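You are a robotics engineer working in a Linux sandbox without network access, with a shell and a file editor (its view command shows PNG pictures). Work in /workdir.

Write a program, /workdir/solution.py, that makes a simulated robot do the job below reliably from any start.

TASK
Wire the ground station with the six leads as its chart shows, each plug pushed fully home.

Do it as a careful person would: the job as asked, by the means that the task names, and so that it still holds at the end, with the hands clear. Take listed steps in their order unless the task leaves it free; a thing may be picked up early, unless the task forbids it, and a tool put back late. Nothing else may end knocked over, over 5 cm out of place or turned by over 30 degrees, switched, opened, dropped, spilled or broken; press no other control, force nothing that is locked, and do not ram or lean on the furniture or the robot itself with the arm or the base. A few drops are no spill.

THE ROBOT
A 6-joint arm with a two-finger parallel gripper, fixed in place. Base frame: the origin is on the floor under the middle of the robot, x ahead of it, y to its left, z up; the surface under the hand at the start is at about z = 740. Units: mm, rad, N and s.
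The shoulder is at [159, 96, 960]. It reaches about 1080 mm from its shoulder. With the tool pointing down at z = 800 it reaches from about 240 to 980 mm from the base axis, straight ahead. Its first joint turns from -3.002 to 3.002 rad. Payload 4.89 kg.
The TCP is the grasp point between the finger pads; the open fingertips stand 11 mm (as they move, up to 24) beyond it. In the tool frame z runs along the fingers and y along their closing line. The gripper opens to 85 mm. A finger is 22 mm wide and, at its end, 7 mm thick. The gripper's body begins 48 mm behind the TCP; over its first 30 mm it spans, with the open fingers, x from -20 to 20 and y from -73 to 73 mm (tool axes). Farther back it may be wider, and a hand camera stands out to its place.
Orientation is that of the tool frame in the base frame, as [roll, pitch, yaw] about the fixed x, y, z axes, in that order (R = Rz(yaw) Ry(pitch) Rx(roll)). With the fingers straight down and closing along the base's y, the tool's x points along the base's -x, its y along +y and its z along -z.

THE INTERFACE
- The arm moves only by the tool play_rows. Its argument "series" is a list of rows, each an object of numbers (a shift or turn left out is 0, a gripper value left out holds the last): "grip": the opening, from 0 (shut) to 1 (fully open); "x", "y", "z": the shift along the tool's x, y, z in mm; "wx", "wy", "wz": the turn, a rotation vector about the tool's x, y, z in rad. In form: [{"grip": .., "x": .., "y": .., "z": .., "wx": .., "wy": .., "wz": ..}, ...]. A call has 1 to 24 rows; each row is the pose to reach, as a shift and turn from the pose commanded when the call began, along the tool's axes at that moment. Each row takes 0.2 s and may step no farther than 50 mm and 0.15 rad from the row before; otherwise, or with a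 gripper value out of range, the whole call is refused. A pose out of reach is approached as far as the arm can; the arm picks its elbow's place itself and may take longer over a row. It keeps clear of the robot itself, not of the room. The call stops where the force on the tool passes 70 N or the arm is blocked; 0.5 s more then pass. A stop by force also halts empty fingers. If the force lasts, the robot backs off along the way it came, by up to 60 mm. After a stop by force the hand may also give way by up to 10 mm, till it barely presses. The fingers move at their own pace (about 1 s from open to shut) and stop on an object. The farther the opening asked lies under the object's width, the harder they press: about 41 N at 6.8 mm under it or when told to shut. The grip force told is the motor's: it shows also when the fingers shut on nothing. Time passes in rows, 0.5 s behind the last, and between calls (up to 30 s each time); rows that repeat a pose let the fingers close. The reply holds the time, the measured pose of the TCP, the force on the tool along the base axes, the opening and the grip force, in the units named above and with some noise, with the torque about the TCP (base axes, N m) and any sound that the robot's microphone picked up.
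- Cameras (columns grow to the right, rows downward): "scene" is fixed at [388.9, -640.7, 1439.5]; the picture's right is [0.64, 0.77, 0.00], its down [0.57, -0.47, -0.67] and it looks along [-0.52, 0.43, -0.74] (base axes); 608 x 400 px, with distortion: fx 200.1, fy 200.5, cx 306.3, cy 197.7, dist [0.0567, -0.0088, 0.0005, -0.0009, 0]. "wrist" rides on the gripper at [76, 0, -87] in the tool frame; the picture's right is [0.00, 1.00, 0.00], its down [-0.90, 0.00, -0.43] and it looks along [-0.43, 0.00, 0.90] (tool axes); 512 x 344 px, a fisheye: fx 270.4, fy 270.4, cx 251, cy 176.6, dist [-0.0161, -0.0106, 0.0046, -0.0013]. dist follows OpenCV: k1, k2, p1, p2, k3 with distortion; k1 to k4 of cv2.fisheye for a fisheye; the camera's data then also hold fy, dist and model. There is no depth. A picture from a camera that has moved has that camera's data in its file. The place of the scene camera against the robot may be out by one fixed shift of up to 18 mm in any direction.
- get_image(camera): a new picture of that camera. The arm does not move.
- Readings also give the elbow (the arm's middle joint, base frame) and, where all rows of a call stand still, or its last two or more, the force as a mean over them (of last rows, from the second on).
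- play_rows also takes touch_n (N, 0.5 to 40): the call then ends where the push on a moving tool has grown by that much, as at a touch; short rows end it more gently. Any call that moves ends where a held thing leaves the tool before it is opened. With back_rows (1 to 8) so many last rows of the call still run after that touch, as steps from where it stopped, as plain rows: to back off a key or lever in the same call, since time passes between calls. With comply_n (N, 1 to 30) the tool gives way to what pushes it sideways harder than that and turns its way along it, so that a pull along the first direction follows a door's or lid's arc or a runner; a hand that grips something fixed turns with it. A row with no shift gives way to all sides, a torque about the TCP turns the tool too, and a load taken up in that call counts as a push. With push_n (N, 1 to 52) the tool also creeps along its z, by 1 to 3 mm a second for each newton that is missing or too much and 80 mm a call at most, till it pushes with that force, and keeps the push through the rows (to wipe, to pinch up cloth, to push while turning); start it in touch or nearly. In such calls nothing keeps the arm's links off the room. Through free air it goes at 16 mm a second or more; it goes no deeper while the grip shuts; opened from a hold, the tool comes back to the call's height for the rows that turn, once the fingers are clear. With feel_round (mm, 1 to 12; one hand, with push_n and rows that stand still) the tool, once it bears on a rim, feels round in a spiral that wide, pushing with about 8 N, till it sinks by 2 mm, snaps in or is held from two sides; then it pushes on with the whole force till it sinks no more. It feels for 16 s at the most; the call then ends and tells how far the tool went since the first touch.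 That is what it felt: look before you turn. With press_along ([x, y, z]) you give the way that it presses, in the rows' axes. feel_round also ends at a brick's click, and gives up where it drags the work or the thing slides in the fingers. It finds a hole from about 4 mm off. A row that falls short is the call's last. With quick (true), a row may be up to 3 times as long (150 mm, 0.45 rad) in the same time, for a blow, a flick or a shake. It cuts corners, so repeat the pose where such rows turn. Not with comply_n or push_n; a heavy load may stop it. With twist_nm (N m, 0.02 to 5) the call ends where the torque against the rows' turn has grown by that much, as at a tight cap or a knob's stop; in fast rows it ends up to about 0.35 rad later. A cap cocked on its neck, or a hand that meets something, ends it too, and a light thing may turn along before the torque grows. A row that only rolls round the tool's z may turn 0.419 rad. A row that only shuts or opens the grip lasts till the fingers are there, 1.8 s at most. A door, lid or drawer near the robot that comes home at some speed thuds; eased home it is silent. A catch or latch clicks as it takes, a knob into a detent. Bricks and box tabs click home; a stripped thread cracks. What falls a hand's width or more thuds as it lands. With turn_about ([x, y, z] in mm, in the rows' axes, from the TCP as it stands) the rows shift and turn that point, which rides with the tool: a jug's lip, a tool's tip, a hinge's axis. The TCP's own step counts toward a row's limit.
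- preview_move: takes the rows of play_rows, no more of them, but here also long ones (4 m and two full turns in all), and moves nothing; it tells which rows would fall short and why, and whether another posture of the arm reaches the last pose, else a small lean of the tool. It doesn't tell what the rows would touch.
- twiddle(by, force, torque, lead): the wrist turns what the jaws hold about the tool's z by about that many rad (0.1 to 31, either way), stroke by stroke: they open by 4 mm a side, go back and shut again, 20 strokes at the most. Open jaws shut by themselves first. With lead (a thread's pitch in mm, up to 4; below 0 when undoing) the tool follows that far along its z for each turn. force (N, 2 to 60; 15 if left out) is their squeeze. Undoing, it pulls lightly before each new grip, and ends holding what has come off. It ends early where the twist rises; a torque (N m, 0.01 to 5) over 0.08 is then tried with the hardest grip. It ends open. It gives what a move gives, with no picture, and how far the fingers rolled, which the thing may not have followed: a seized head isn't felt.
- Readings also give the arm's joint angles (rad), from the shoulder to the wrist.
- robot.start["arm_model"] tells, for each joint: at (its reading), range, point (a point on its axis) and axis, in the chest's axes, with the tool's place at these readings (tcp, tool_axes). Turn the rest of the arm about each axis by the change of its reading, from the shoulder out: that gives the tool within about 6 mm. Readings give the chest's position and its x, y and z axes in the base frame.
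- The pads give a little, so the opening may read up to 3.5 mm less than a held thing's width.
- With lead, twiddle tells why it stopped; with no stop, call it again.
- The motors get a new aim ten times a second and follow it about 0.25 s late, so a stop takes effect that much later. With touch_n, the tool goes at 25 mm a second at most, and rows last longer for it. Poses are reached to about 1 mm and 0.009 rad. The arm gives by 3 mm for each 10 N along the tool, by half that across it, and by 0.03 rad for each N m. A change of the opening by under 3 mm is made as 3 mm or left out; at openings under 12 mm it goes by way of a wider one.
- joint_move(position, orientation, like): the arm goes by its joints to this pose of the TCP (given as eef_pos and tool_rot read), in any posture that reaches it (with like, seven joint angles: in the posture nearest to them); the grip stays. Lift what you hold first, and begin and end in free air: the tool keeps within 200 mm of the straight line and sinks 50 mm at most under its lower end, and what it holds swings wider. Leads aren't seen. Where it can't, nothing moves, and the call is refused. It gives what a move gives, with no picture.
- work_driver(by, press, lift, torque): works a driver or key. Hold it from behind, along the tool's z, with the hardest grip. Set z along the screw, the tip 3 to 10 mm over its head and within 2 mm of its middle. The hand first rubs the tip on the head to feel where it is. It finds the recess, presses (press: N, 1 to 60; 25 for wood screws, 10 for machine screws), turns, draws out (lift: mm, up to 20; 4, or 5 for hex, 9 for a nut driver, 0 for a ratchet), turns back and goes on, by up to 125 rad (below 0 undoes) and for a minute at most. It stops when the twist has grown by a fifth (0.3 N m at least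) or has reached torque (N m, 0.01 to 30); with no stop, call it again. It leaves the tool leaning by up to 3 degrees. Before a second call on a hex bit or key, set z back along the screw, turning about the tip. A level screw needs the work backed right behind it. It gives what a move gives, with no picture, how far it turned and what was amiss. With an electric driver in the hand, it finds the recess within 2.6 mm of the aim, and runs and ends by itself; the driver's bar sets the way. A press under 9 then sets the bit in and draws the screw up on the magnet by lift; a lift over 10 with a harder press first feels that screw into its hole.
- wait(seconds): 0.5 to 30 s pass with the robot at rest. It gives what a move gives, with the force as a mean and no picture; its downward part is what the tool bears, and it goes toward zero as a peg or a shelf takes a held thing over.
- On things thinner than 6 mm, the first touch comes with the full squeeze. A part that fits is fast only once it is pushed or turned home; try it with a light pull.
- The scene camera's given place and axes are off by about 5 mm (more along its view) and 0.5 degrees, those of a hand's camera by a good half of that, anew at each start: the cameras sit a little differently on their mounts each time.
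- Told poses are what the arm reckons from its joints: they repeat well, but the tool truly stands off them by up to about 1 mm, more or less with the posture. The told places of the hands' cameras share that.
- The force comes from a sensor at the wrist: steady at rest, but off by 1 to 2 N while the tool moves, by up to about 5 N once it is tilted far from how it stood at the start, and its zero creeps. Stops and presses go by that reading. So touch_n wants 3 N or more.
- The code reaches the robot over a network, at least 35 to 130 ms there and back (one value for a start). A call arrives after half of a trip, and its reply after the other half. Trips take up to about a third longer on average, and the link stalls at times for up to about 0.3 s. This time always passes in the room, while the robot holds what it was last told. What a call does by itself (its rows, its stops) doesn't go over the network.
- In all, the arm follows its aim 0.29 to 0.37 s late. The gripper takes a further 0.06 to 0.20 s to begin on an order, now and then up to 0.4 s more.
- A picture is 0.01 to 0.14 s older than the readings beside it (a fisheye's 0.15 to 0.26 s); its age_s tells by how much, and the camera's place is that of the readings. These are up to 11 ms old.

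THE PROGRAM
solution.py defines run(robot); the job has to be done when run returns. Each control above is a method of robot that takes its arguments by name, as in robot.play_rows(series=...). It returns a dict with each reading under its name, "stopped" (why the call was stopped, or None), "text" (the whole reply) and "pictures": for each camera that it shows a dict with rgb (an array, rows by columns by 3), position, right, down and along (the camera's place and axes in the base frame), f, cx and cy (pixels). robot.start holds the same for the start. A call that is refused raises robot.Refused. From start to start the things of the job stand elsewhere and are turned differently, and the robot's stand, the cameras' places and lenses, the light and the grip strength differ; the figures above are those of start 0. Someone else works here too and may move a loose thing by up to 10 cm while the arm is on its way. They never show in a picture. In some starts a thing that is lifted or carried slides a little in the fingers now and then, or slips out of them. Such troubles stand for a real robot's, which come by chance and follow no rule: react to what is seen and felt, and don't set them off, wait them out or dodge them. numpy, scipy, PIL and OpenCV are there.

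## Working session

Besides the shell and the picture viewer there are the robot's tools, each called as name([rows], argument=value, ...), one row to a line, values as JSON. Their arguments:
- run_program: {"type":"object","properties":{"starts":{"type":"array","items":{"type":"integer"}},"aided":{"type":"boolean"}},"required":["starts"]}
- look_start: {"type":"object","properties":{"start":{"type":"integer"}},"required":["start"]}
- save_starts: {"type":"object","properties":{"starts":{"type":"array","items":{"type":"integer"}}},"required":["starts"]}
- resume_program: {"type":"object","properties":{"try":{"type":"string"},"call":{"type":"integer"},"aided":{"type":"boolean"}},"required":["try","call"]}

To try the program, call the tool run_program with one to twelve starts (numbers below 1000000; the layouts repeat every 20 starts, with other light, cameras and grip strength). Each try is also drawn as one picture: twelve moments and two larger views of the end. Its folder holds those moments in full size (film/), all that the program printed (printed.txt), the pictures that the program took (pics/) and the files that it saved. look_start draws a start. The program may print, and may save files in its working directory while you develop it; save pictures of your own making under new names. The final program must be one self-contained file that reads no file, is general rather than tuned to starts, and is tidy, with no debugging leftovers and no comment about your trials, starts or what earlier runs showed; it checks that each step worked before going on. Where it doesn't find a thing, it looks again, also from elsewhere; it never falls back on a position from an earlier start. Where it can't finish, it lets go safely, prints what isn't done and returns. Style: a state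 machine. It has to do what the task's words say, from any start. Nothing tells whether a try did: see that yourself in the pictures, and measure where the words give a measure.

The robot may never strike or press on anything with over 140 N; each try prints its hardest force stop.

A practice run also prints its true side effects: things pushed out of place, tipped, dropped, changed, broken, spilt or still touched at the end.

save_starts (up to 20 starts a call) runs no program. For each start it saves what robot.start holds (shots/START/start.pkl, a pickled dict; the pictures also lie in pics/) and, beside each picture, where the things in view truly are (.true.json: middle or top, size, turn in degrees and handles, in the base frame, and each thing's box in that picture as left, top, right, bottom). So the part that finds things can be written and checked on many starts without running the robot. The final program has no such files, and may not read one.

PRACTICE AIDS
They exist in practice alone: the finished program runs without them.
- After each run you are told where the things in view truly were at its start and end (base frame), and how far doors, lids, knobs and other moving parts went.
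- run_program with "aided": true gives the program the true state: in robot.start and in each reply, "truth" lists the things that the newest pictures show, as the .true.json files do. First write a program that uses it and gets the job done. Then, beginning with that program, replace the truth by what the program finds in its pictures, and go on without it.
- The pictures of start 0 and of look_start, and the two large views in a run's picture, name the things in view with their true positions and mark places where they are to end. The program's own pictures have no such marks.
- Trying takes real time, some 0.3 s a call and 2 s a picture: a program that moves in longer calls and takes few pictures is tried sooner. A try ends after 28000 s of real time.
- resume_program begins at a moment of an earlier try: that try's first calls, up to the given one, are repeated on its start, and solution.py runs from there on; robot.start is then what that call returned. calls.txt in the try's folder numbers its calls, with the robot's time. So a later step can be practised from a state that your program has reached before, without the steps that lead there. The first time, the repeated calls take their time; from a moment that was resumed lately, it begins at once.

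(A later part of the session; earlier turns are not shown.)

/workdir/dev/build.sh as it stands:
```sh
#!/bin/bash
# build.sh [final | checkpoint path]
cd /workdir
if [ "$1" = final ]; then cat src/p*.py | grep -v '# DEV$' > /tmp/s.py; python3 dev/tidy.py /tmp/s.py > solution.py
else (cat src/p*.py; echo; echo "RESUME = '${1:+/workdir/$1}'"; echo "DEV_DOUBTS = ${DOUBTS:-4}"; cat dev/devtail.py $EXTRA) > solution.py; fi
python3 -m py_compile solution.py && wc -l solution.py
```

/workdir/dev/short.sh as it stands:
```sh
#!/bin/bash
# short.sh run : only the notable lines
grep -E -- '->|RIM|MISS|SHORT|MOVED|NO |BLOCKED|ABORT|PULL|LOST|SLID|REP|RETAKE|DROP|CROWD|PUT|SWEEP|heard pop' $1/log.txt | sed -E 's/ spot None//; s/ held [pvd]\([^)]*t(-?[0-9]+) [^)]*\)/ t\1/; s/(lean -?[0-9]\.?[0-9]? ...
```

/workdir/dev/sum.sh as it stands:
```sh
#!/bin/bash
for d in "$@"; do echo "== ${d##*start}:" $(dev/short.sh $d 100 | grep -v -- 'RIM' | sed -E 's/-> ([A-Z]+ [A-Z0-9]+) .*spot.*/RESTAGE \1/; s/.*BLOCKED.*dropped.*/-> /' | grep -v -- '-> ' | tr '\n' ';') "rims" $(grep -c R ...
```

run_program(starts=[139,125,132,124,133,138,122,131,126,130,137,121])

```text
start 139: the program ran to its end; ended at 1166 s after 799 calls; force stops 0; side effects: none; picture: runs/038_start139/film.png
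truly, at the start (base frame, mm): power lead middle [644.0, -102.0, 742.0]; power plug middle [684.0, -211.0, 746.0], turned 9.0 degrees; power plug middle [640.0, -218.0, 746.0], turned 9.0 degrees; power lead middle [393.0, -372.0, 743.0]; power plug middle [502.0, -410.0, 746.0], turned 60.0 degrees; power plug middle [480.0, -448.0, 746.0], turned 60.0 degrees; power lead middle [358.0, -444.0, 743.0]; power plug middle [449.0, -515.0, 746.0], turned 41.0 degrees; power plug middle [416.0, -544.0, 746.0], turned 41.0 degrees; video lead middle [564.0, -278.0, 746.0]; video plug middle [600.0, -389.0, 746.0], turned 7.0 degrees; video plug middle [556.0, -395.0, 746.0], turned 7.0 degrees; video lead middle [332.0, -527.0, 743.0]; video plug middle [402.0, -621.0, 746.0], turned 26.0 degrees; video plug middle [363.0, -641.0, 746.0], turned 26.0 degrees; data lead middle [476.0, -261.0, 742.0]
truly, at the end (base frame, mm): power lead middle [651.0, -447.0, 869.0]; power plug middle [748.0, -359.0, 797.0], turned 44.0 degrees; power plug middle [561.0, -546.0, 797.0], turned -135.0 degrees; power lead middle [611.0, -588.0, 816.0]; power plug middle [604.0, -504.0, 797.0], turned -45.0 degrees; power plug middle [537.0, -570.0, 797.0], turned -135.0 degrees; power lead middle [532.0, -642.0, 860.0]; power plug middle [433.0, -675.0, 797.0], turned -135.0 degrees; power plug middle [513.0, -594.0, 797.0], turned -135.0 degrees; video lead middle [731.0, -434.0, 826.0]; video plug middle [652.0, -456.0, 795.0], turned -134.0 degrees; video plug middle [722.0, -385.0, 795.0], turned -135.0 degrees; video lead middle [542.0, -584.0, 836.0]; video plug middle [628.0, -479.0, 795.0], turned 135.0 degrees; data lead middle [748.0, -413.0, 821.0]; data plug middle [677.0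, -429.0, 797.0], turned -135.0 degrees
All six leads are plugged in.

start 125: the program ran to its end; ended at 1036 s after 770 calls; force stops 0; side effects: none; picture: runs/038_start125/film.png
truly, at the start (base frame, mm): power lead middle [692.0, -103.0, 738.0]; power plug middle [733.0, -212.0, 746.0], turned 10.0 degrees; power plug middle [689.0, -219.0, 746.0], turned 10.0 degrees; power lead middle [461.0, -381.0, 743.0]; power plug middle [554.0, -451.0, 746.0], turned 42.0 degrees; power plug middle [521.0, -480.0, 746.0], turned 42.0 degrees; power lead middle [383.0, -395.0, 743.0]; power plug middle [458.0, -483.0, 746.0], turned 30.0 degrees; power plug middle [420.0, -504.0, 746.0], turned 30.0 degrees; video lead middle [517.0, -260.0, 744.0]; video plug middle [598.0, -350.0, 746.0], turned 33.0 degrees; video plug middle [557.0, -370.0, 746.0], turned 31.0 degrees; video lead middle [227.0, -514.0, 743.0]; video plug middle [328.0, -574.0, 746.0], turned 49.0 degrees; video plug middle [299.0, -607.0, 746.0], turned 49.0 degrees; data lead middle [558.0, -265.0, 744.0]
truly, at the end (base frame, mm): power lead middle [669.0, -455.0, 844.0]; power plug middle [748.0, -359.0, 797.0], turned 45.0 degrees; power plug middle [561.0, -546.0, 797.0], turned -134.0 degrees; power lead middle [616.0, -584.0, 811.0]; power plug middle [604.0, -504.0, 797.0], turned 46.0 degrees; power plug middle [537.0, -570.0, 797.0], turned -135.0 degrees; power lead middle [527.0, -653.0, 825.0]; power plug middle [513.0, -594.0, 797.0], turned 9.0 degrees; power plug middle [433.0, -675.0, 797.0], turned -135.0 degrees; video lead middle [734.0, -410.0, 827.0]; video plug middle [722.0, -385.0, 795.0], turned 44.0 degrees; video plug middle [652.0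, -455.0, 795.0], turned -132.0 degrees; video lead middle [550.0, -585.0, 832.0]; video plug middle [627.0, -479.0, 795.0], turned -136.0 degrees; data lead middle [764.0, -384.0, 828.0]; data plug middle [799.0, -309.0, 797.0], turned -135.0 degrees
All six leads are plugged in.

start 132: the program ran to its end; ended at 997 s after 725 calls; force stops 0; side effects: none; picture: runs/038_start132/film.png
truly, at the start (base frame, mm): power lead middle [544.0, -136.0, 743.0]; power plug middle [650.0, -185.0, 746.0], turned 54.0 degrees; power plug middle [624.0, -221.0, 746.0], turned 54.0 degrees; power lead middle [280.0, -361.0, 743.0]; power plug middle [394.0, -377.0, 746.0], turned 71.0 degrees; power plug middle [380.0, -419.0, 746.0], turned 71.0 degrees; power lead middle [245.0, -432.0, 743.0]; power plug middle [357.0, -464.0, 746.0], turned 63.0 degrees; power plug middle [336.0, -503.0, 746.0], turned 63.0 degrees; video lead middle [407.0, -235.0, 745.0]; video plug middle [473.0, -333.0, 746.0], turned 23.0 degrees; video plug middle [432.0, -350.0, 746.0], turned 25.0 degrees; video lead middle [175.0, -511.0, 743.0]; video plug middle [284.0, -557.0, 746.0], turned 56.0 degrees; video plug middle [259.0, -594.0, 746.0], turned 56.0 degrees; data lead middle [454.0, -260.0, 743.0]
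truly, at the end (base frame, mm): power lead middle [562.0, -432.0, 869.0]; power plug middle [642.0, -324.0, 797.0], turned 45.0 degrees; power plug middle [455.0, -511.0, 797.0], turned -135.0 degrees; power lead middle [514.0, -547.0, 816.0]; power plug middle [498.0, -468.0, 797.0], turned 45.0 degrees; power plug middle [431.0, -535.0, 797.0], turned -136.0 degrees; power lead middle [414.0, -643.0, 848.0]; power plug middle [407.0, -559.0, 797.0], turned -42.0 degrees; power plug middle [327.0, -639.0, 797.0], turned -135.0 degrees; video lead middle [630.0, -382.0, 822.0]; video plug middle [546.0, -420.0, 794.0], turned -135.0 degrees; video plug middle [616.0, -349.0, 795.0], turned -135.0 degrees; video lead middle [432.0, -542.0, 817.0]; video plug middle [356.0, -610.0, 794.0], turned -135.0 degrees; video plug middle [522.0, -444.0, 795.0], turned 138.0 degrees; data lead middle [647.0, -381.0, 825.0]
All six leads are plugged in.

start 124: the program ran to its end; ended at 1191 s after 825 calls; force stops 0; side effects: none; picture: runs/038_start124/film.png
truly, at the start (base frame, mm): power lead middle [477.0, -188.0, 743.0]; power plug middle [582.0, -237.0, 746.0], turned 54.0 degrees; power plug middle [556.0, -273.0, 746.0], turned 54.0 degrees; power lead middle [265.0, -341.0, 743.0]; power plug middle [360.0, -407.0, 746.0], turned 45.0 degrees; power plug middle [329.0, -438.0, 746.0], turned 45.0 degrees; power lead middle [257.0, -412.0, 743.0]; power plug middle [332.0, -504.0, 746.0], turned 14.0 degrees; power plug middle [289.0, -515.0, 746.0], turned 14.0 degrees; video lead middle [315.0, -394.0, 744.0]; video plug middle [415.0, -455.0, 746.0], turned 46.0 degrees; video plug middle [384.0, -486.0, 746.0], turned 46.0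 degrees; video lead middle [131.0, -464.0, 743.0]; video plug middle [190.0, -567.0, 746.0], turned 19.0 degrees; video plug middle [148.0, -581.0, 746.0], turned 19.0 degrees; data lead middle [377.0, -327.0, 742.0]
truly, at the end (base frame, mm): power lead middle [527.0, -468.0, 868.0]; power plug middle [607.0, -359.0, 797.0], turned 44.0 degrees; power plug middle [420.0, -546.0, 797.0], turned -135.0 degrees; power lead middle [482.0, -581.0, 816.0]; power plug middle [462.0, -503.0, 797.0], turned 45.0 degrees; power plug middle [397.0, -571.0, 797.0], turned -135.0 degrees; power lead middle [376.0, -680.0, 853.0]; power plug middle [373.0, -594.0, 797.0], turned -44.0 degrees; power plug middle [292.0, -675.0, 797.0], turned -134.0 degrees; video lead middle [590.0, -426.0, 823.0]; video plug middle [511.0, -455.0, 795.0], turned -135.0 degrees; video plug middle [581.0, -384.0, 795.0], turned -134.0 degrees; video lead middle [399.0, -593.0, 840.0]; video plug middle [486.0, -479.0, 795.0], turned 135.0 degrees; data lead middle [606.0, -410.0, 807.0]; data plug middle [658.0, -309.0, 797.0], turned -135.0 degrees
All six leads are plugged in.

start 133: the program ran to its end; ended at 1099 s after 773 calls; force stops 0; side effects: none; picture: runs/038_start133/film.png
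truly, at the start (base frame, mm): power lead middle [572.0, -222.0, 743.0]; power plug middle [688.0, -222.0, 746.0], turned 79.0 degrees; power plug middle [680.0, -265.0, 746.0], turned 79.0 degrees; power lead middle [477.0, -397.0, 743.0]; power plug middle [576.0, -457.0, 746.0], turned 48.0 degrees; power plug middle [546.0, -490.0, 746.0], turned 48.0 degrees; power lead middle [395.0, -477.0, 743.0]; power plug middle [490.0, -542.0, 746.0], turned 45.0 degrees; power plug middle [459.0, -573.0, 746.0], turned 45.0 degrees; video lead middle [544.0, -343.0, 743.0]; video plug middle [646.0, -402.0, 746.0], turned 49.0 degrees; video plug middle [617.0, -435.0, 746.0], turned 49.0 degrees; video lead middle [298.0, -509.0, 743.0]; video plug middle [392.0, -580.0, 746.0], turned 42.0 degrees; video plug middle [359.0, -610.0, 746.0], turned 42.0 degrees; data lead middle [496.0, -270.0, 742.0]
truly, at the end (base frame, mm): power lead middle [717.0, -520.0, 855.0]; power plug middle [783.0, -395.0, 797.0], turned 45.0 degrees; power plug middle [597.0, -581.0, 797.0], turned -135.0 degrees; power lead middle [654.0, -618.0, 815.0]; power plug middle [639.0, -539.0, 797.0], turned 45.0 degrees; power plug middle [573.0, -605.0, 797.0], turned -135.0 degrees; power lead middle [556.0, -690.0, 816.0]; power plug middle [549.0, -629.0, 797.0], turned -45.0 degrees; power plug middle [468.0, -710.0, 797.0], turned -135.0 degrees; video lead middle [781.0, -463.0, 832.0]; video plug middle [758.0, -420.0, 795.0], turned 45.0 degrees; video plug middle [687.0, -491.0, 794.0], turned -135.0 degrees; video lead middle [619.0, -637.0, 847.0]; video plug middle [663.0, -515.0, 795.0], turned -135.0 degrees; data lead middle [807.0, -454.0, 848.0]; data plug middle [834.0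, -344.0, 797.0], turned -136.0 degrees
All six leads are plugged in.

start 138: the program ran to its end; ended at 1070 s after 753 calls; force stops 0; side effects: none; picture: runs/038_start138/film.png
truly, at the start (base frame, mm): power lead middle [476.0, -165.0, 743.0]; power plug middle [592.0, -172.0, 746.0], turned 75.0 degrees; power plug middle [581.0, -214.0, 746.0], turned 75.0 degrees; power lead middle [309.0, -367.0, 743.0]; power plug middle [410.0, -414.0, 746.0], turned 63.0 degrees; power plug middle [390.0, -454.0, 746.0], turned 63.0 degrees; power lead middle [202.0, -389.0, 743.0]; power plug middle [316.0, -413.0, 746.0], turned 68.0 degrees; power plug middle [299.0, -453.0, 746.0], turned 66.0 degrees; video lead middle [378.0, -322.0, 743.0]; video plug middle [486.0, -370.0, 746.0], turned 55.0 degrees; video plug middle [461.0, -406.0, 746.0], turned 55.0 degrees; video lead middle [150.0, -383.0, 744.0]; video plug middle [217.0, -480.0, 746.0], turned 28.0 degrees; video plug middle [177.0, -499.0, 746.0], turned 24.0 degrees; data lead middle [408.0, -261.0, 742.0]
truly, at the end (base frame, mm): power lead middle [563.0, -434.0, 868.0]; power plug middle [642.0, -324.0, 797.0], turned 44.0 degrees; power plug middle [455.0, -511.0, 797.0], turned -135.0 degrees; power lead middle [511.0, -546.0, 812.0]; power plug middle [498.0, -468.0, 797.0], turned 45.0 degrees; power plug middle [431.0, -535.0, 797.0], turned -135.0 degrees; power lead middle [419.0, -624.0, 835.0]; power plug middle [407.0, -559.0, 797.0], turned -45.0 degrees; power plug middle [327.0, -639.0, 797.0], turned -134.0 degrees; video lead middle [627.0, -385.0, 823.0]; video plug middle [546.0, -420.0, 795.0], turned -135.0 degrees; video plug middle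 [616.0, -349.0, 795.0], turned -135.0 degrees; video lead middle [476.0, -565.0, 856.0]; video plug middle [521.0, -444.0, 795.0], turned -102.0 degrees; data lead middle [646.0, -379.0, 819.0]; data plug middle [693.0, -273.0, 797.0], turned -136.0 degrees
All six leads are plugged in.

start 122: the program ran to its end; ended at 977 s after 733 calls; force stops 0; side effects: none; picture: runs/038_start122/film.png
truly, at the start (base frame, mm): power lead middle [718.0, -121.0, 743.0]; power plug middle [801.0, -201.0, 746.0], turned 35.0 degrees; power plug middle [765.0, -227.0, 746.0], turned 35.0 degrees; power lead middle [493.0, -434.0, 743.0]; power plug middle [601.0, -476.0, 746.0], turned 58.0 degrees; power plug middle [578.0, -514.0, 746.0], turned 58.0 degrees; power lead middle [350.0, -451.0, 744.0]; power plug middle [465.0, -459.0, 746.0], turned 75.0 degrees; power plug middle [456.0, -494.0, 746.0], turned 79.0 degrees; video lead middle [527.0, -372.0, 743.0]; video plug middle [642.0, -397.0, 746.0], turned 67.0 degrees; video plug middle [625.0, -438.0, 746.0], turned 67.0 degrees; video lead middle [350.0, -501.0, 744.0]; video plug middle [415.0, -598.0, 746.0], turned 23.0 degrees; video plug middle [375.0, -618.0, 746.0], turned 23.0 degrees; data lead middle [632.0, -281.0, 742.0]
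truly, at the end (base frame, mm): power lead middle [727.0, -453.0, 871.0]; power plug middle [818.0, -358.0, 797.0], turned 41.0 degrees; power plug middle [632.0, -546.0, 797.0], turned -134.0 degrees; power lead middle [689.0, -583.0, 814.0]; power plug middle [675.0, -503.0, 797.0], turned 44.0 degrees; power plug middle [608.0, -570.0, 797.0], turned -135.0 degrees; power lead middle [593.0, -673.0, 846.0]; power plug middle [583.0, -593.0, 797.0], turned -44.0 degrees; power plug middle [504.0, -675.0, 797.0], turned -135.0 degrees; video lead middle [802.0, -423.0, 825.0]; video plug middle [723.0, -455.0, 795.0], turned -135.0 degrees; video plug middle [793.0, -384.0, 795.0], turned -135.0 degrees; video lead middle [620.0, -585.0, 834.0]; video plug middle [533.0, -645.0, 795.0], turned -135.0 degrees; video plug middle [698.0, -479.0, 795.0], turned -136.0 degrees; data lead middle [823.0, -417.0, 824.0]
All six leads are plugged in.

start 131: the program ran to its end; ended at 1035 s after 730 calls; force stops 0; side effects: none; picture: runs/038_start131/film.png
truly, at the start (base frame, mm): power lead middle [623.0, -151.0, 743.0]; power plug middle [730.0, -197.0, 746.0], turned 59.0 degrees; power plug middle [704.0, -232.0, 746.0], turned 54.0 degrees; power lead middle [362.0, -367.0, 743.0]; power plug middle [471.0, -405.0, 746.0], turned 63.0 degrees; power plug middle [454.0, -434.0, 746.0], turned 62.0 degrees; power lead middle [349.0, -341.0, 745.0]; power plug middle [391.0, -448.0, 746.0], turned 6.0 degrees; power plug middle [349.0, -458.0, 746.0], turned 13.0 degrees; video lead middle [445.0, -336.0, 744.0]; video plug middle [565.0, -348.0, 746.0], turned 76.0 degrees; video plug middle [549.0, -386.0, 746.0], turned 73.0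 degrees; video lead middle [184.0, -489.0, 743.0]; video plug middle [301.0, -499.0, 746.0], turned 74.0 degrees; video plug middle [289.0, -542.0, 746.0], turned 74.0 degrees; data lead middle [550.0, -192.0, 742.0]
truly, at the end (base frame, mm): power lead middle [611.0, -410.0, 815.0]; power plug middle [713.0, -324.0, 797.0], turned -135.0 degrees; power plug middle [526.0, -510.0, 797.0], turned -135.0 degrees; power lead middle [584.0, -548.0, 817.0]; power plug middle [569.0, -468.0, 797.0], turned 45.0 degrees; power plug middle [502.0, -535.0, 797.0], turned -135.0 degrees; power lead middle [484.0, -646.0, 845.0]; power plug middle [478.0, -559.0, 797.0], turned -45.0 degrees; power plug middle [398.0, -639.0, 797.0], turned -135.0 degrees; video lead middle [678.0, -380.0, 814.0]; video plug middle [687.0, -349.0, 794.0], turned -45.0 degrees; video plug middle [617.0, -420.0, 795.0], turned 135.0 degrees; video lead middle [535.0, -551.0, 872.0]; video plug middle [592.0, -444.0, 795.0], turned 44.0 degrees; video plug middle [427.0, -610.0, 794.0], turned -135.0 degrees; data lead middle [717.0, -380.0, 821.0]
All six leads are plugged in.

start 126: the program ran to its end; ended at 1085 s after 781 calls; force stops 0; side effects: none; picture: runs/038_start126/film.png
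truly, at the start (base frame, mm): power lead middle [630.0, -160.0, 743.0]; power plug middle [730.0, -218.0, 746.0], turned 49.0 degrees; power plug middle [702.0, -251.0, 746.0], turned 49.0 degrees; power lead middle [412.0, -429.0, 743.0]; power plug middle [527.0, -446.0, 746.0], turned 71.0 degrees; power plug middle [513.0, -488.0, 746.0], turned 70.0 degrees; power lead middle [388.0, -448.0, 745.0]; power plug middle [474.0, -525.0, 746.0], turned 40.0 degrees; power plug middle [439.0, -552.0, 746.0], turned 38.0 degrees; video lead middle [505.0, -278.0, 744.0]; video plug middle [597.0, -353.0, 746.0], turned 41.0 degrees; video plug middle [563.0, -380.0, 746.0], turned 39.0 degrees; video lead middle [274.0, -476.0, 743.0]; video plug middle [364.0, -553.0, 746.0], turned 39.0 degrees; video plug middle [330.0, -580.0, 746.0], turned 39.0 degrees; data lead middle [519.0, -216.0, 743.0]
truly, at the end (base frame, mm): power lead middle [618.0, -584.0, 830.0]; power plug middle [604.0, -503.0, 797.0], turned -44.0 degrees; power plug middle [537.0, -570.0, 797.0], turned -135.0 degrees; power lead middle [670.0, -470.0, 865.0]; power plug middle [561.0, -546.0, 797.0], turned 42.0 degrees; power plug middle [748.0, -359.0, 797.0], turned -136.0 degrees; power lead middle [531.0, -646.0, 824.0]; power plug middle [513.0, -594.0, 797.0], turned 46.0 degrees; power plug middle [433.0, -675.0, 797.0], turned -135.0 degrees; video lead middle [739.0, -412.0, 825.0]; video plug middle [652.0, -455.0, 794.0], turned -134.0 degrees; video plug middle [722.0, -384.0, 795.0], turned -135.0 degrees; video lead middle [573.0, -589.0, 869.0]; video plug middle [628.0, -479.0, 795.0], turned 45.0 degrees; video plug middle [462.0, -645.0, 794.0], turned -134.0 degrees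; data lead middle [755.0, -417.0, 830.0]
All six leads are plugged in.

start 130: the program ran to its end; ended at 1077 s after 774 calls; force stops 0; side effects: none; picture: runs/038_start130/film.png
truly, at the start (base frame, mm): power lead middle [641.0, -134.0, 743.0]; power plug middle [719.0, -220.0, 746.0], turned 31.0 degrees; power plug middle [682.0, -243.0, 746.0], turned 31.0 degrees; power lead middle [350.0, -352.0, 744.0]; power plug middle [457.0, -398.0, 746.0], turned 57.0 degrees; power plug middle [432.0, -434.0, 746.0], turned 53.0 degrees; power lead middle [319.0, -359.0, 743.0]; power plug middle [387.0, -452.0, 746.0], turned 25.0 degrees; power plug middle [346.0, -473.0, 746.0], turned 24.0 degrees; video lead middle [471.0, -267.0, 743.0]; video plug middle [552.0, -353.0, 746.0], turned 32.0 degrees; video plug middle [515.0, -377.0, 746.0], turned 32.0 degrees; video lead middle [239.0, -536.0, 743.0]; video plug middle [330.0, -611.0, 746.0], turned 40.0 degrees; video plug middle [297.0, -639.0, 746.0], turned 40.0 degrees; data lead middle [525.0, -150.0, 742.0]
truly, at the end (base frame, mm): power lead middle [638.0, -434.0, 859.0]; power plug middle [713.0, -324.0, 797.0], turned 46.0 degrees; power plug middle [526.0, -511.0, 797.0], turned -134.0 degrees; power lead middle [573.0, -553.0, 814.0]; power plug middle [569.0, -468.0, 797.0], turned -45.0 degrees; power plug middle [502.0, -534.0, 797.0], turned -135.0 degrees; power lead middle [493.0, -620.0, 827.0]; power plug middle [478.0, -559.0, 797.0], turned -14.0 degrees; power plug middle [398.0, -640.0, 797.0], turned -135.0 degrees; video lead middle [704.0, -378.0, 823.0]; video plug middle [617.0, -420.0, 795.0], turned -134.0 degrees; video plug middle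 [687.0, -349.0, 795.0], turned -135.0 degrees; video lead middle [504.0, -546.0, 824.0]; video plug middle [592.0, -444.0, 795.0], turned 135.0 degrees; data lead middle [717.0, -380.0, 820.0]; data plug middle [764.0, -273.0, 797.0], turned -135.0 degrees
All six leads are plugged in.

start 137: the program ran to its end; ended at 1273 s after 885 calls; force stops 0; side effects: none; picture: runs/038_start137/film.png
truly, at the start (base frame, mm): power lead middle [539.0, -219.0, 742.0]; power plug middle [622.0, -299.0, 746.0], turned 35.0 degrees; power plug middle [586.0, -324.0, 746.0], turned 35.0 degrees; power lead middle [369.0, -482.0, 743.0]; power plug middle [465.0, -546.0, 746.0], turned 45.0 degrees; power plug middle [435.0, -578.0, 746.0], turned 45.0 degrees; power lead middle [262.0, -575.0, 743.0]; power plug middle [372.0, -613.0, 746.0], turned 60.0 degrees; power plug middle [349.0, -651.0, 746.0], turned 60.0 degrees; video lead middle [496.0, -371.0, 743.0]; video plug middle [545.0, -482.0, 746.0], turned 14.0 degrees; video plug middle [500.0, -485.0, 746.0], turned 16.0 degrees; video lead middle [270.0, -638.0, 743.0]; video plug middle [339.0, -734.0, 746.0], turned 25.0 degrees; video plug middle [299.0, -753.0, 746.0], turned 25.0 degrees; data lead middle [534.0, -350.0, 743.0]
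truly, at the end (base frame, mm): power lead middle [646.0, -577.0, 858.0]; power plug middle [713.0, -466.0, 797.0], turned 45.0 degrees; power plug middle [526.0, -652.0, 797.0], turned -134.0 degrees; power lead middle [584.0, -690.0, 817.0]; power plug middle [568.0, -610.0, 797.0], turned 44.0 degrees; power plug middle [502.0, -676.0, 797.0], turned -135.0 degrees; power lead middle [488.0, -764.0, 824.0]; power plug middle [478.0, -701.0, 797.0], turned -45.0 degrees; power plug middle [397.0, -780.0, 797.0], turned -135.0 degrees; video lead middle [694.0, -527.0, 831.0]; video plug middle [687.0, -491.0, 795.0], turned -45.0 degrees; video plug middle [617.0, -562.0, 795.0], turned 45.0 degrees; video lead middle [510.0, -664.0, 871.0]; video plug middle [592.0, -585.0, 795.0], turned 46.0 degrees; data lead middle [711.0, -527.0, 851.0]; data plug middle [642.0, -536.0, 797.0], turned -135.0 degrees
All six leads are plugged in.

start 121: the program ran to its end; ended at 1024 s after 749 calls; force stops 0; side effects: none; picture: runs/038_start121/film.png
truly, at the start (base frame, mm): power lead middle [559.0, -223.0, 743.0]; power plug middle [662.0, -277.0, 746.0], turned 51.0 degrees; power plug middle [634.0, -311.0, 746.0], turned 51.0 degrees; power lead middle [354.0, -399.0, 744.0]; power plug middle [421.0, -496.0, 746.0], turned 24.0 degrees; power plug middle [379.0, -510.0, 746.0], turned 26.0 degrees; power lead middle [226.0, -451.0, 743.0]; power plug middle [319.0, -520.0, 746.0], turned 42.0 degrees; power plug middle [287.0, -550.0, 746.0], turned 42.0 degrees; video lead middle [369.0, -353.0, 743.0]; video plug middle [485.0, -379.0, 746.0], turned 67.0 degrees; video plug middle [467.0, -419.0, 746.0], turned 67.0 degrees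; video lead middle [208.0, -522.0, 743.0]; video plug middle [287.0, -610.0, 746.0], turned 31.0 degrees; video plug middle [249.0, -633.0, 746.0], turned 31.0 degrees; data lead middle [458.0, -250.0, 742.0]
truly, at the end (base frame, mm): power lead middle [563.0, -504.0, 868.0]; power plug middle [642.0, -395.0, 797.0], turned 45.0 degrees; power plug middle [456.0, -582.0, 797.0], turned -135.0 degrees; power lead middle [514.0, -618.0, 814.0]; power plug middle [498.0, -539.0, 797.0], turned 45.0 degrees; power plug middle [432.0, -606.0, 797.0], turned -135.0 degrees; power lead middle [418.0, -690.0, 817.0]; power plug middle [407.0, -630.0, 797.0], turned -45.0 degrees; power plug middle [327.0, -710.0, 797.0], turned -135.0 degrees; video lead middle [630.0, -494.0, 816.0]; video plug middle [617.0, -420.0, 795.0], turned -45.0 degrees; video plug middle [546.0, -491.0, 794.0], turned -135.0 degrees; video lead middle [436.0, -620.0, 838.0]; video plug middle [356.0, -680.0, 794.0], turned -136.0 degrees; video plug middle [522.0, -515.0, 795.0], turned 44.0 degrees; data lead middle [647.0, -455.0, 832.0]
All six leads are plugged in.
```

```bash
cd /workdir && dev/sum.sh runs/038_* | cut -c1-900
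```

```text
== 121: rims 2
== 122: rims 0
== 124: 1066 RESTAGE RECORDER OUT; rims 6
== 125: 781 MISS 39; rims 0
== 126: 730 CROWDED [p(-147.4 -350.1 6.0 h53 t-0 r0 m0.84), p(-128.5 -370.1 6.0 h19 t-0 r0 m0.82)]; rims 2
== 130: rims 7
== 131: rims 0
== 132: rims 0
== 133: rims 6
== 137: 932 RESTAGE MONITOR IN;986 RESTAGE MONITOR IN;1169 MOVED 50 v(-83.2 -443.7 6.0 h-118 t-0 r0 m0.63); rims 6
== 138: rims 1
== 139: 174 MISS 7; rims 4
```

```bash
cd /workdir && awk '$1>=900' runs/038_start137/log.txt | grep -v seats | cut -c1-230 | head -70; echo; grep -B6 MISS runs/038_start125/log.txt | cut -c1-200;  grep -B6 MISS runs/038_start139/log.txt | cut -c1-200; grep -B3 -A8 'RECORDER OUT v.*spot v' runs/038_start124/log.txt | cut -c1-200
```

```text
900      heard snap [-19. -72.  69.]
904   push 9.8/1 8.0/4 7.5/8 5.9/10 5.4/12 4.4/15 0.8/12S 0.7/17 0.6/20 0.7/26 [ 1.6 -0.5] [-0.4  0.6]
906   eased 0.7 [-0.1 -2.1  0.7]
910 [call 629]
932 survey 41 n 7 scene 21
932 -> MONITOR IN v(-71.0 -524.4 6.0 h-34 t-0 r0 m0.78) spot v(-110.0 -584.4 6.0 h-23 t-0 r0 m0.00) held v(-0.7 0.0 21.2 h-180 t-10 r0 m0.00) w 12.0 28.0 cost 8.0 lean None None
946   near 42 7 v(-70.0 -524.5 6.0 h-34 t-0 r0 m0.88) [ 1.  -0.1  0. ]
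953   down False [ 0.6 -0.8  0. ] [-0.1  0.6 -0.1]
956   shut 12.0 [ 0.6 -0.8  0.2] [-0.   0.7  0. ]
966 [call 671]
986 survey 43 n 7 scene 22
986 -> MONITOR IN v(-90.1 -558.8 6.0 h-26 t-0 r0 m0.80) spot v(-110.0 -498.8 6.0 h-23 t-0 r0 m0.00) held v(0.7 -0.0 21.2 h0 t-10 r-0 m0.00) w 12.0 28.0 cost 8.2 lean None None
1007   near 44 7 v(-89.8 -558.4 6.0 h-26 t-0 r0 m0.89) [0.2 0.4 0. ]
1013   down True [ 0.4 -1.1  1.6] [-0.4 -0.   3.6]
1016   shut 12.0 [ 0.2 -0.7  0.7] [-0.4  0.   4.7]
1026 [call 713]
1051 survey 45 n 7 scene 23
1051 -> MONITOR IN v(-108.7 -499.8 6.0 h-14 t-0 r0 m0.82) spot None held v(-4.1 0.0 24.2 h0 t-46 r0 m0.00) w 12.0 28.0 cost 1.0 lean 0 [-135. -436.    6.]
1075   near 46 6 v(-107.8 -499.5 6.0 h-13 t-0 r0 m0.85) [0.9 0.4 0. ]
1081   down False [-0.8  0.1 -0.8] [-0.1  0.  -0.5]
1084   shut 12.0 [-0.9  0.1 -0.4] [-0.1  0.  -0.3]
1085    held 47 12.0 slide 1.75
1108   carried [-135. -476.  510.] 12.0 [ 0.4 -0.1 -1.3] scene 24
1108    held 48 12.0 slide 1.0
1124      heard snap [ -18. -477.   74.]
1126   push 14.6/1 13.1/3 11.2/4 9.9/6 7.2/7 7.0/10 6.3/14 5.9/16 5.0/19 rock 0.4/13S 0.4/16 0.3/20 [ 1.7 -0.3] [-0.5  0.2]
1128   eased 0.4 [ 1.1  0.8 -0.7]
1132 [call 776]
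1152 survey 49 n 7 scene 25
1152   ends v(-82.9 -442.8 6.0 h-118 t-0 r0 m0.78) 1.9 off [52. -7.  0.]
1152 -> RECORDER OUT v(-82.9 -442.8 6.0 h-118 t-0 r0 m0.78) spot None held v(-3.1 0.0 26.9 h-0 t-32 r-0 m0.00) w 12.0 28.0 cost 3.2 lean 0 None
1169 MOVED 50 v(-83.2 -443.7 6.0 h-118 t-0 r0 m0.63)
1169 [call 806]
1189 survey 51 n 9 scene 26
1189   ends v(-82.8 -442.7 6.0 h-118 t-0 r0 m0.64) 4.8 off [0. 0. 0.]
1189 -> RECORDER OUT v(-82.8 -442.7 6.0 h-118 t-0 r0 m0.64) spot None held v(-3.1 0.0 26.9 h0 t-32 r-0 m0.00) w 12.0 28.0 cost 3.5 lean 0 None
1211   near 52 9 v(-83.0 -443.3 6.0 h-118 t-0 r0 m0.63) [-0.2 -0.6  0. ]
1217   down False [ 0.3 -2.1 -0.1] [ 0.4 -0.3  0.3]
1220   shut 12.0 [ 0.2 -2.3  0.3] [ 0.3 -0.2  0.4]
1222    held 53 12.0 slide 2.5
1228   carried [ -80. -242.  110.] 12.0 [ 0.7  0.  -1.2] scene 27
1228    held 54 12.0 slide -1.0
1241      heard snap [ -23. -243.   70.]
1243   push 15.0/-0 12.6/2 11.1/5 9.7/6 6.6/5 6.1/8 5.0/11 4.4/15 0.6/13S 0.7/16 0.7/22 [ 1.6 -0.7] [0.4 2.2]
1245   eased 0.7 [ 0.6 -0.8  0.1]
1249 [call 862]
1272 survey 55 n 7 scene 28

760   seats 2.2 1.6 0.3 1.1 1.2 1.7 1.3 2.7 0.7 / 0
760   ends p(-104.9 -250.5 6.0 h-140 t-0 r0 m0.84) 1.4 off [30. 46.  0.]
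760 -> RECEIVER 9V p(-104.9 -250.5 6.0 h-140 t-0 r0 m0.84) spot None held p(-6.3 0.0 30.1 h0 t-36 r0 m0.00) w 12.0 28.0 cost 4.2 lean 0 None
773   near 38 8 p(-105.9 -250.6 6.0 h-140 t-0 r0 m0.85) [-1.  -0.1  0. ]
779   down False [ 1.4 -0.6  0.2] [ 0.4 -0.4 -0.3]
781   shut 0.0 [ 1.3 -0.6  0.1] [ 0.5 -0.3 -0.2]
781 MISS 39
143   ends d(-188.0 -111.6 11.7 h168 t14 r89 m0.89) 1.6 off [-53. -32.   6.]
143 -> RECORDER USB d(-188.0 -111.6 11.7 h168 t14 r89 m0.89) spot None held d(-1.1 0.0 22.2 h-0 t-41 r0 m0.00) w 8.0 24.0 cost 1.7 lean 1.5707963267948966 None
158   near 6 7 d(-187.7 -111.5 11.7 h168 t14 r-87 m0.93) [ 0.3  0.2 -0.1]
164   down False [-1.3  0.2 -0.2] [ 0.4 -0.3 -0. ]
167   shut 18.4 [-1.4  0.1 -0. ] [ 0.3 -0.4  0.1]
171   shut 16.4 [-1.2  0.1 -0.3] [ 0.6 -0.2  2.1]
174 MISS 7
1066 survey 45 n 7 scene 23
1066   seats 0.2 -1.4 -0.2 -0.4 -1.4 -1.7 -1.0 -0.8 -0.6 -1.1 -1.4 / 0
1066   ends v(-81.3 -445.5 6.0 h-166 t-0 r0 m0.89) 1.4 off [54. -9.  0.]
1066 -> RECORDER OUT v(-81.3 -445.5 6.0 h-166 t-0 r0 m0.89) spot v(-180.0 -476.0 6.0 h-180 t-0 r0 m0.00) held v(0.7 -0.0 21.2 h0 t-10 r-0 m0.00) w 12.0 28.0 cost 8.0 lean None None
1081   near 46 7 v(-81.7 -445.4 6.0 h-166 t-0 r0 m0.94) [-0.3  0.1  0. ]
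1087   down False [-0.3  0.6  0.1] [-0.5  0.5 -0.4]
1090   shut 12.0 [-0.4  0.6  0.2] [-0.5  0.5 -0.3]
1101 [call 748]
1119 survey 47 n 7 scene 24
1119   seats 0.7 -1.5 -0.4 -1.0 -1.3 -1.6 -1.0 -1.1 -0.8 -1.2 -2.0 / 0
1119   ends v(-115.2 -459.7 6.0 h-164 t-0 r0 m0.91) 1.7 off [65. 16.  0.]
1119 -> RECORDER OUT v(-115.2 -459.7 6.0 h-164 t-0 r0 m0.91) spot None held v(-1.4 0.0 24.3 h-0 t-32 r0 m0.00) w 12.0 28.0 cost 1.0 lean 0 None
```

```bash
cd /workdir && dev/build.sh final && python3 dev/lint.py; awk 'length>110' solution.py | head; diff old/final_1.py solution.py; cp solution.py old/final_2.py; cp -r src old/src_f2; md5sum solution.py; grep -n -i -E 'open\(|pickle|DEV|print\(' solution.py
```

```text
1594 solution.py
undefined set()
[]
475a476
> FLAT = np.eye(6)[[0, 1, 5]]  # the shifts and the turn that keep a plug on the table
493a495,498
> def match_of(plug):
>     return plug.match
> 
> 
587c592
<     """The pixels round a place in several views, to which the outline of a plug is fitted."""
---
>     """The pixels round a place in several views, less those of the plugs beside it, to fit a plug to."""
589c594
<     def __init__(self, views, kind, place):
---
>     def __init__(self, views, kind, place, beside=()):
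598c603,605
<             keep = view.open[row, column] > 0
---
>             keep, rays = view.open[row, column] > 0, view.ray(pixels)
>             for other in beside:
>                 keep &= outline_gap(other.kind, other.pos, other.rot, view.pos, rays) > 0.5
603c610
<                 parts.append((np.tile(view.pos, (n, 1)), view.ray(pixels[keep]), image[row, column][keep],
---
>                 parts.append((np.tile(view.pos, (n, 1)), rays[keep], image[row, column][keep],
647c654
<         return max([best] + [self.fit(best.pos, r) for r in others], key=lambda plug: plug.match)
---
>         return max([best] + [self.fit(best.pos, r) for r in others], key=match_of)
692c699
<     flat = outline.fit(np.r_[plug.pos[:2], height], rot, np.eye(6)[[0, 1, 5]])
---
>     flat = outline.fit(np.r_[plug.pos[:2], height], rot, FLAT)
695a703,720
> def find_pair(views, patch):
>     """Two plugs that lie side by side on the table, so close that they make one patch; or none."""
>     kind, pairs = patch.kind, []
>     middle = np.r_[patch.pos[:2], THICKNESS[kind] / 2]
>     if covered(views, kind, grid(middle, X, Y, range(-8, 9, 2), range(-8, 9, 2))) < 0.65:
>         return []
>     for rot in map(plug_axes, heading_of(patch.axis) + np.arange(4) * math.pi / 4):
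>         a, b = (Plug(kind, middle + rot[:, 1] * side * WIDTH[kind] / 2, rot) for side in (-1, 1))
>         for _ in range(4):
>             outline = Outline(views, kind, middle, [b])
>             if outline.views < 2:
>                 return []
>             a, b = b, max((outline.fit(a.pos, r, FLAT) for r in (a.rot, a.rot @ HALF_TURN)), key=match_of)
>         if norm((a.pos - b.pos) @ a.rot[:, 1]) > WIDTH[kind] - 2 and min(a.match, b.match) > 0.68:
>             pairs.append([a, b])
>     return max(pairs, key=lambda pair: sum(map(match_of, pair)), default=[])
> 
> 
715,718c740,745
<         inside = may_hold_plug(np.array([plug.along(-10), plug.along(10)])).all()
<         if inside and plug.pos[2] > 0 and plug.match > (0.47 if plug.pos[2] < 16 else 0.6):
<             plugs.append(plug)
<     plugs.sort(key=lambda plug: -plug.match)
---
>         pair = find_pair(views, plug) if plug.match < 0.6 else []
>         for plug in pair or [plug]:
>             inside = may_hold_plug(np.array([plug.along(-10), plug.along(10)])).all()
>             if inside and plug.pos[2] > 0 and plug.match > (0.47 if plug.pos[2] < 16 else 0.6):
>                 plugs.append(plug)
>     plugs.sort(key=match_of, reverse=True)
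990c1017,1021
<             point, heading = paths[0, i], heading_of(paths[0, i - 2] - paths[0, i + 2])
---
>             heading = heading_of(paths[0, i - 2] - paths[0, i + 2])
>             points = [paths[0, i] + toward(heading + math.pi / 2) * shift for shift in (0, 2, -2, 4, -4)]
>             costs = [5 + i / 5 + k / 5 + 30 * self.cords_beside(point, heading, 11, CORD + 3, CORD + 9)
>                      for k, point in enumerate(points)]
>             cost, point = min(costs), points[np.argmin(costs)]
992d1022
<             cost = 5 + i / 5 + 30 * self.cords_beside(point, heading, 11, CORD, CORD + 10)
1310,1311c1340,1343
<         outline = Outline(views, plug.kind, plug.pos)
<         now = outline.fit(plug.pos, plug.rot, np.eye(6)[[0, 1, 5]]) if outline.views else plug
---
>         beside = [other for other in self.loose
>                   if other.kind == plug.kind and other is not plug and norm(other.pos - plug.pos) < 22]
>         outline = Outline(views, plug.kind, plug.pos, beside)
>         now = outline.fit(plug.pos, plug.rot, FLAT) if outline.views else plug
1316c1348
<         outline = Outline(views + self.views, plug.kind, now.pos)
---
>         outline = Outline(views + self.views, plug.kind, now.pos, beside)
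1a7bfbe30ff054b401644b6df52f0d59  solution.py
1589:        print("Not plugged in: " + ", ".join(missing) if missing else "All six leads are plugged in.")
```

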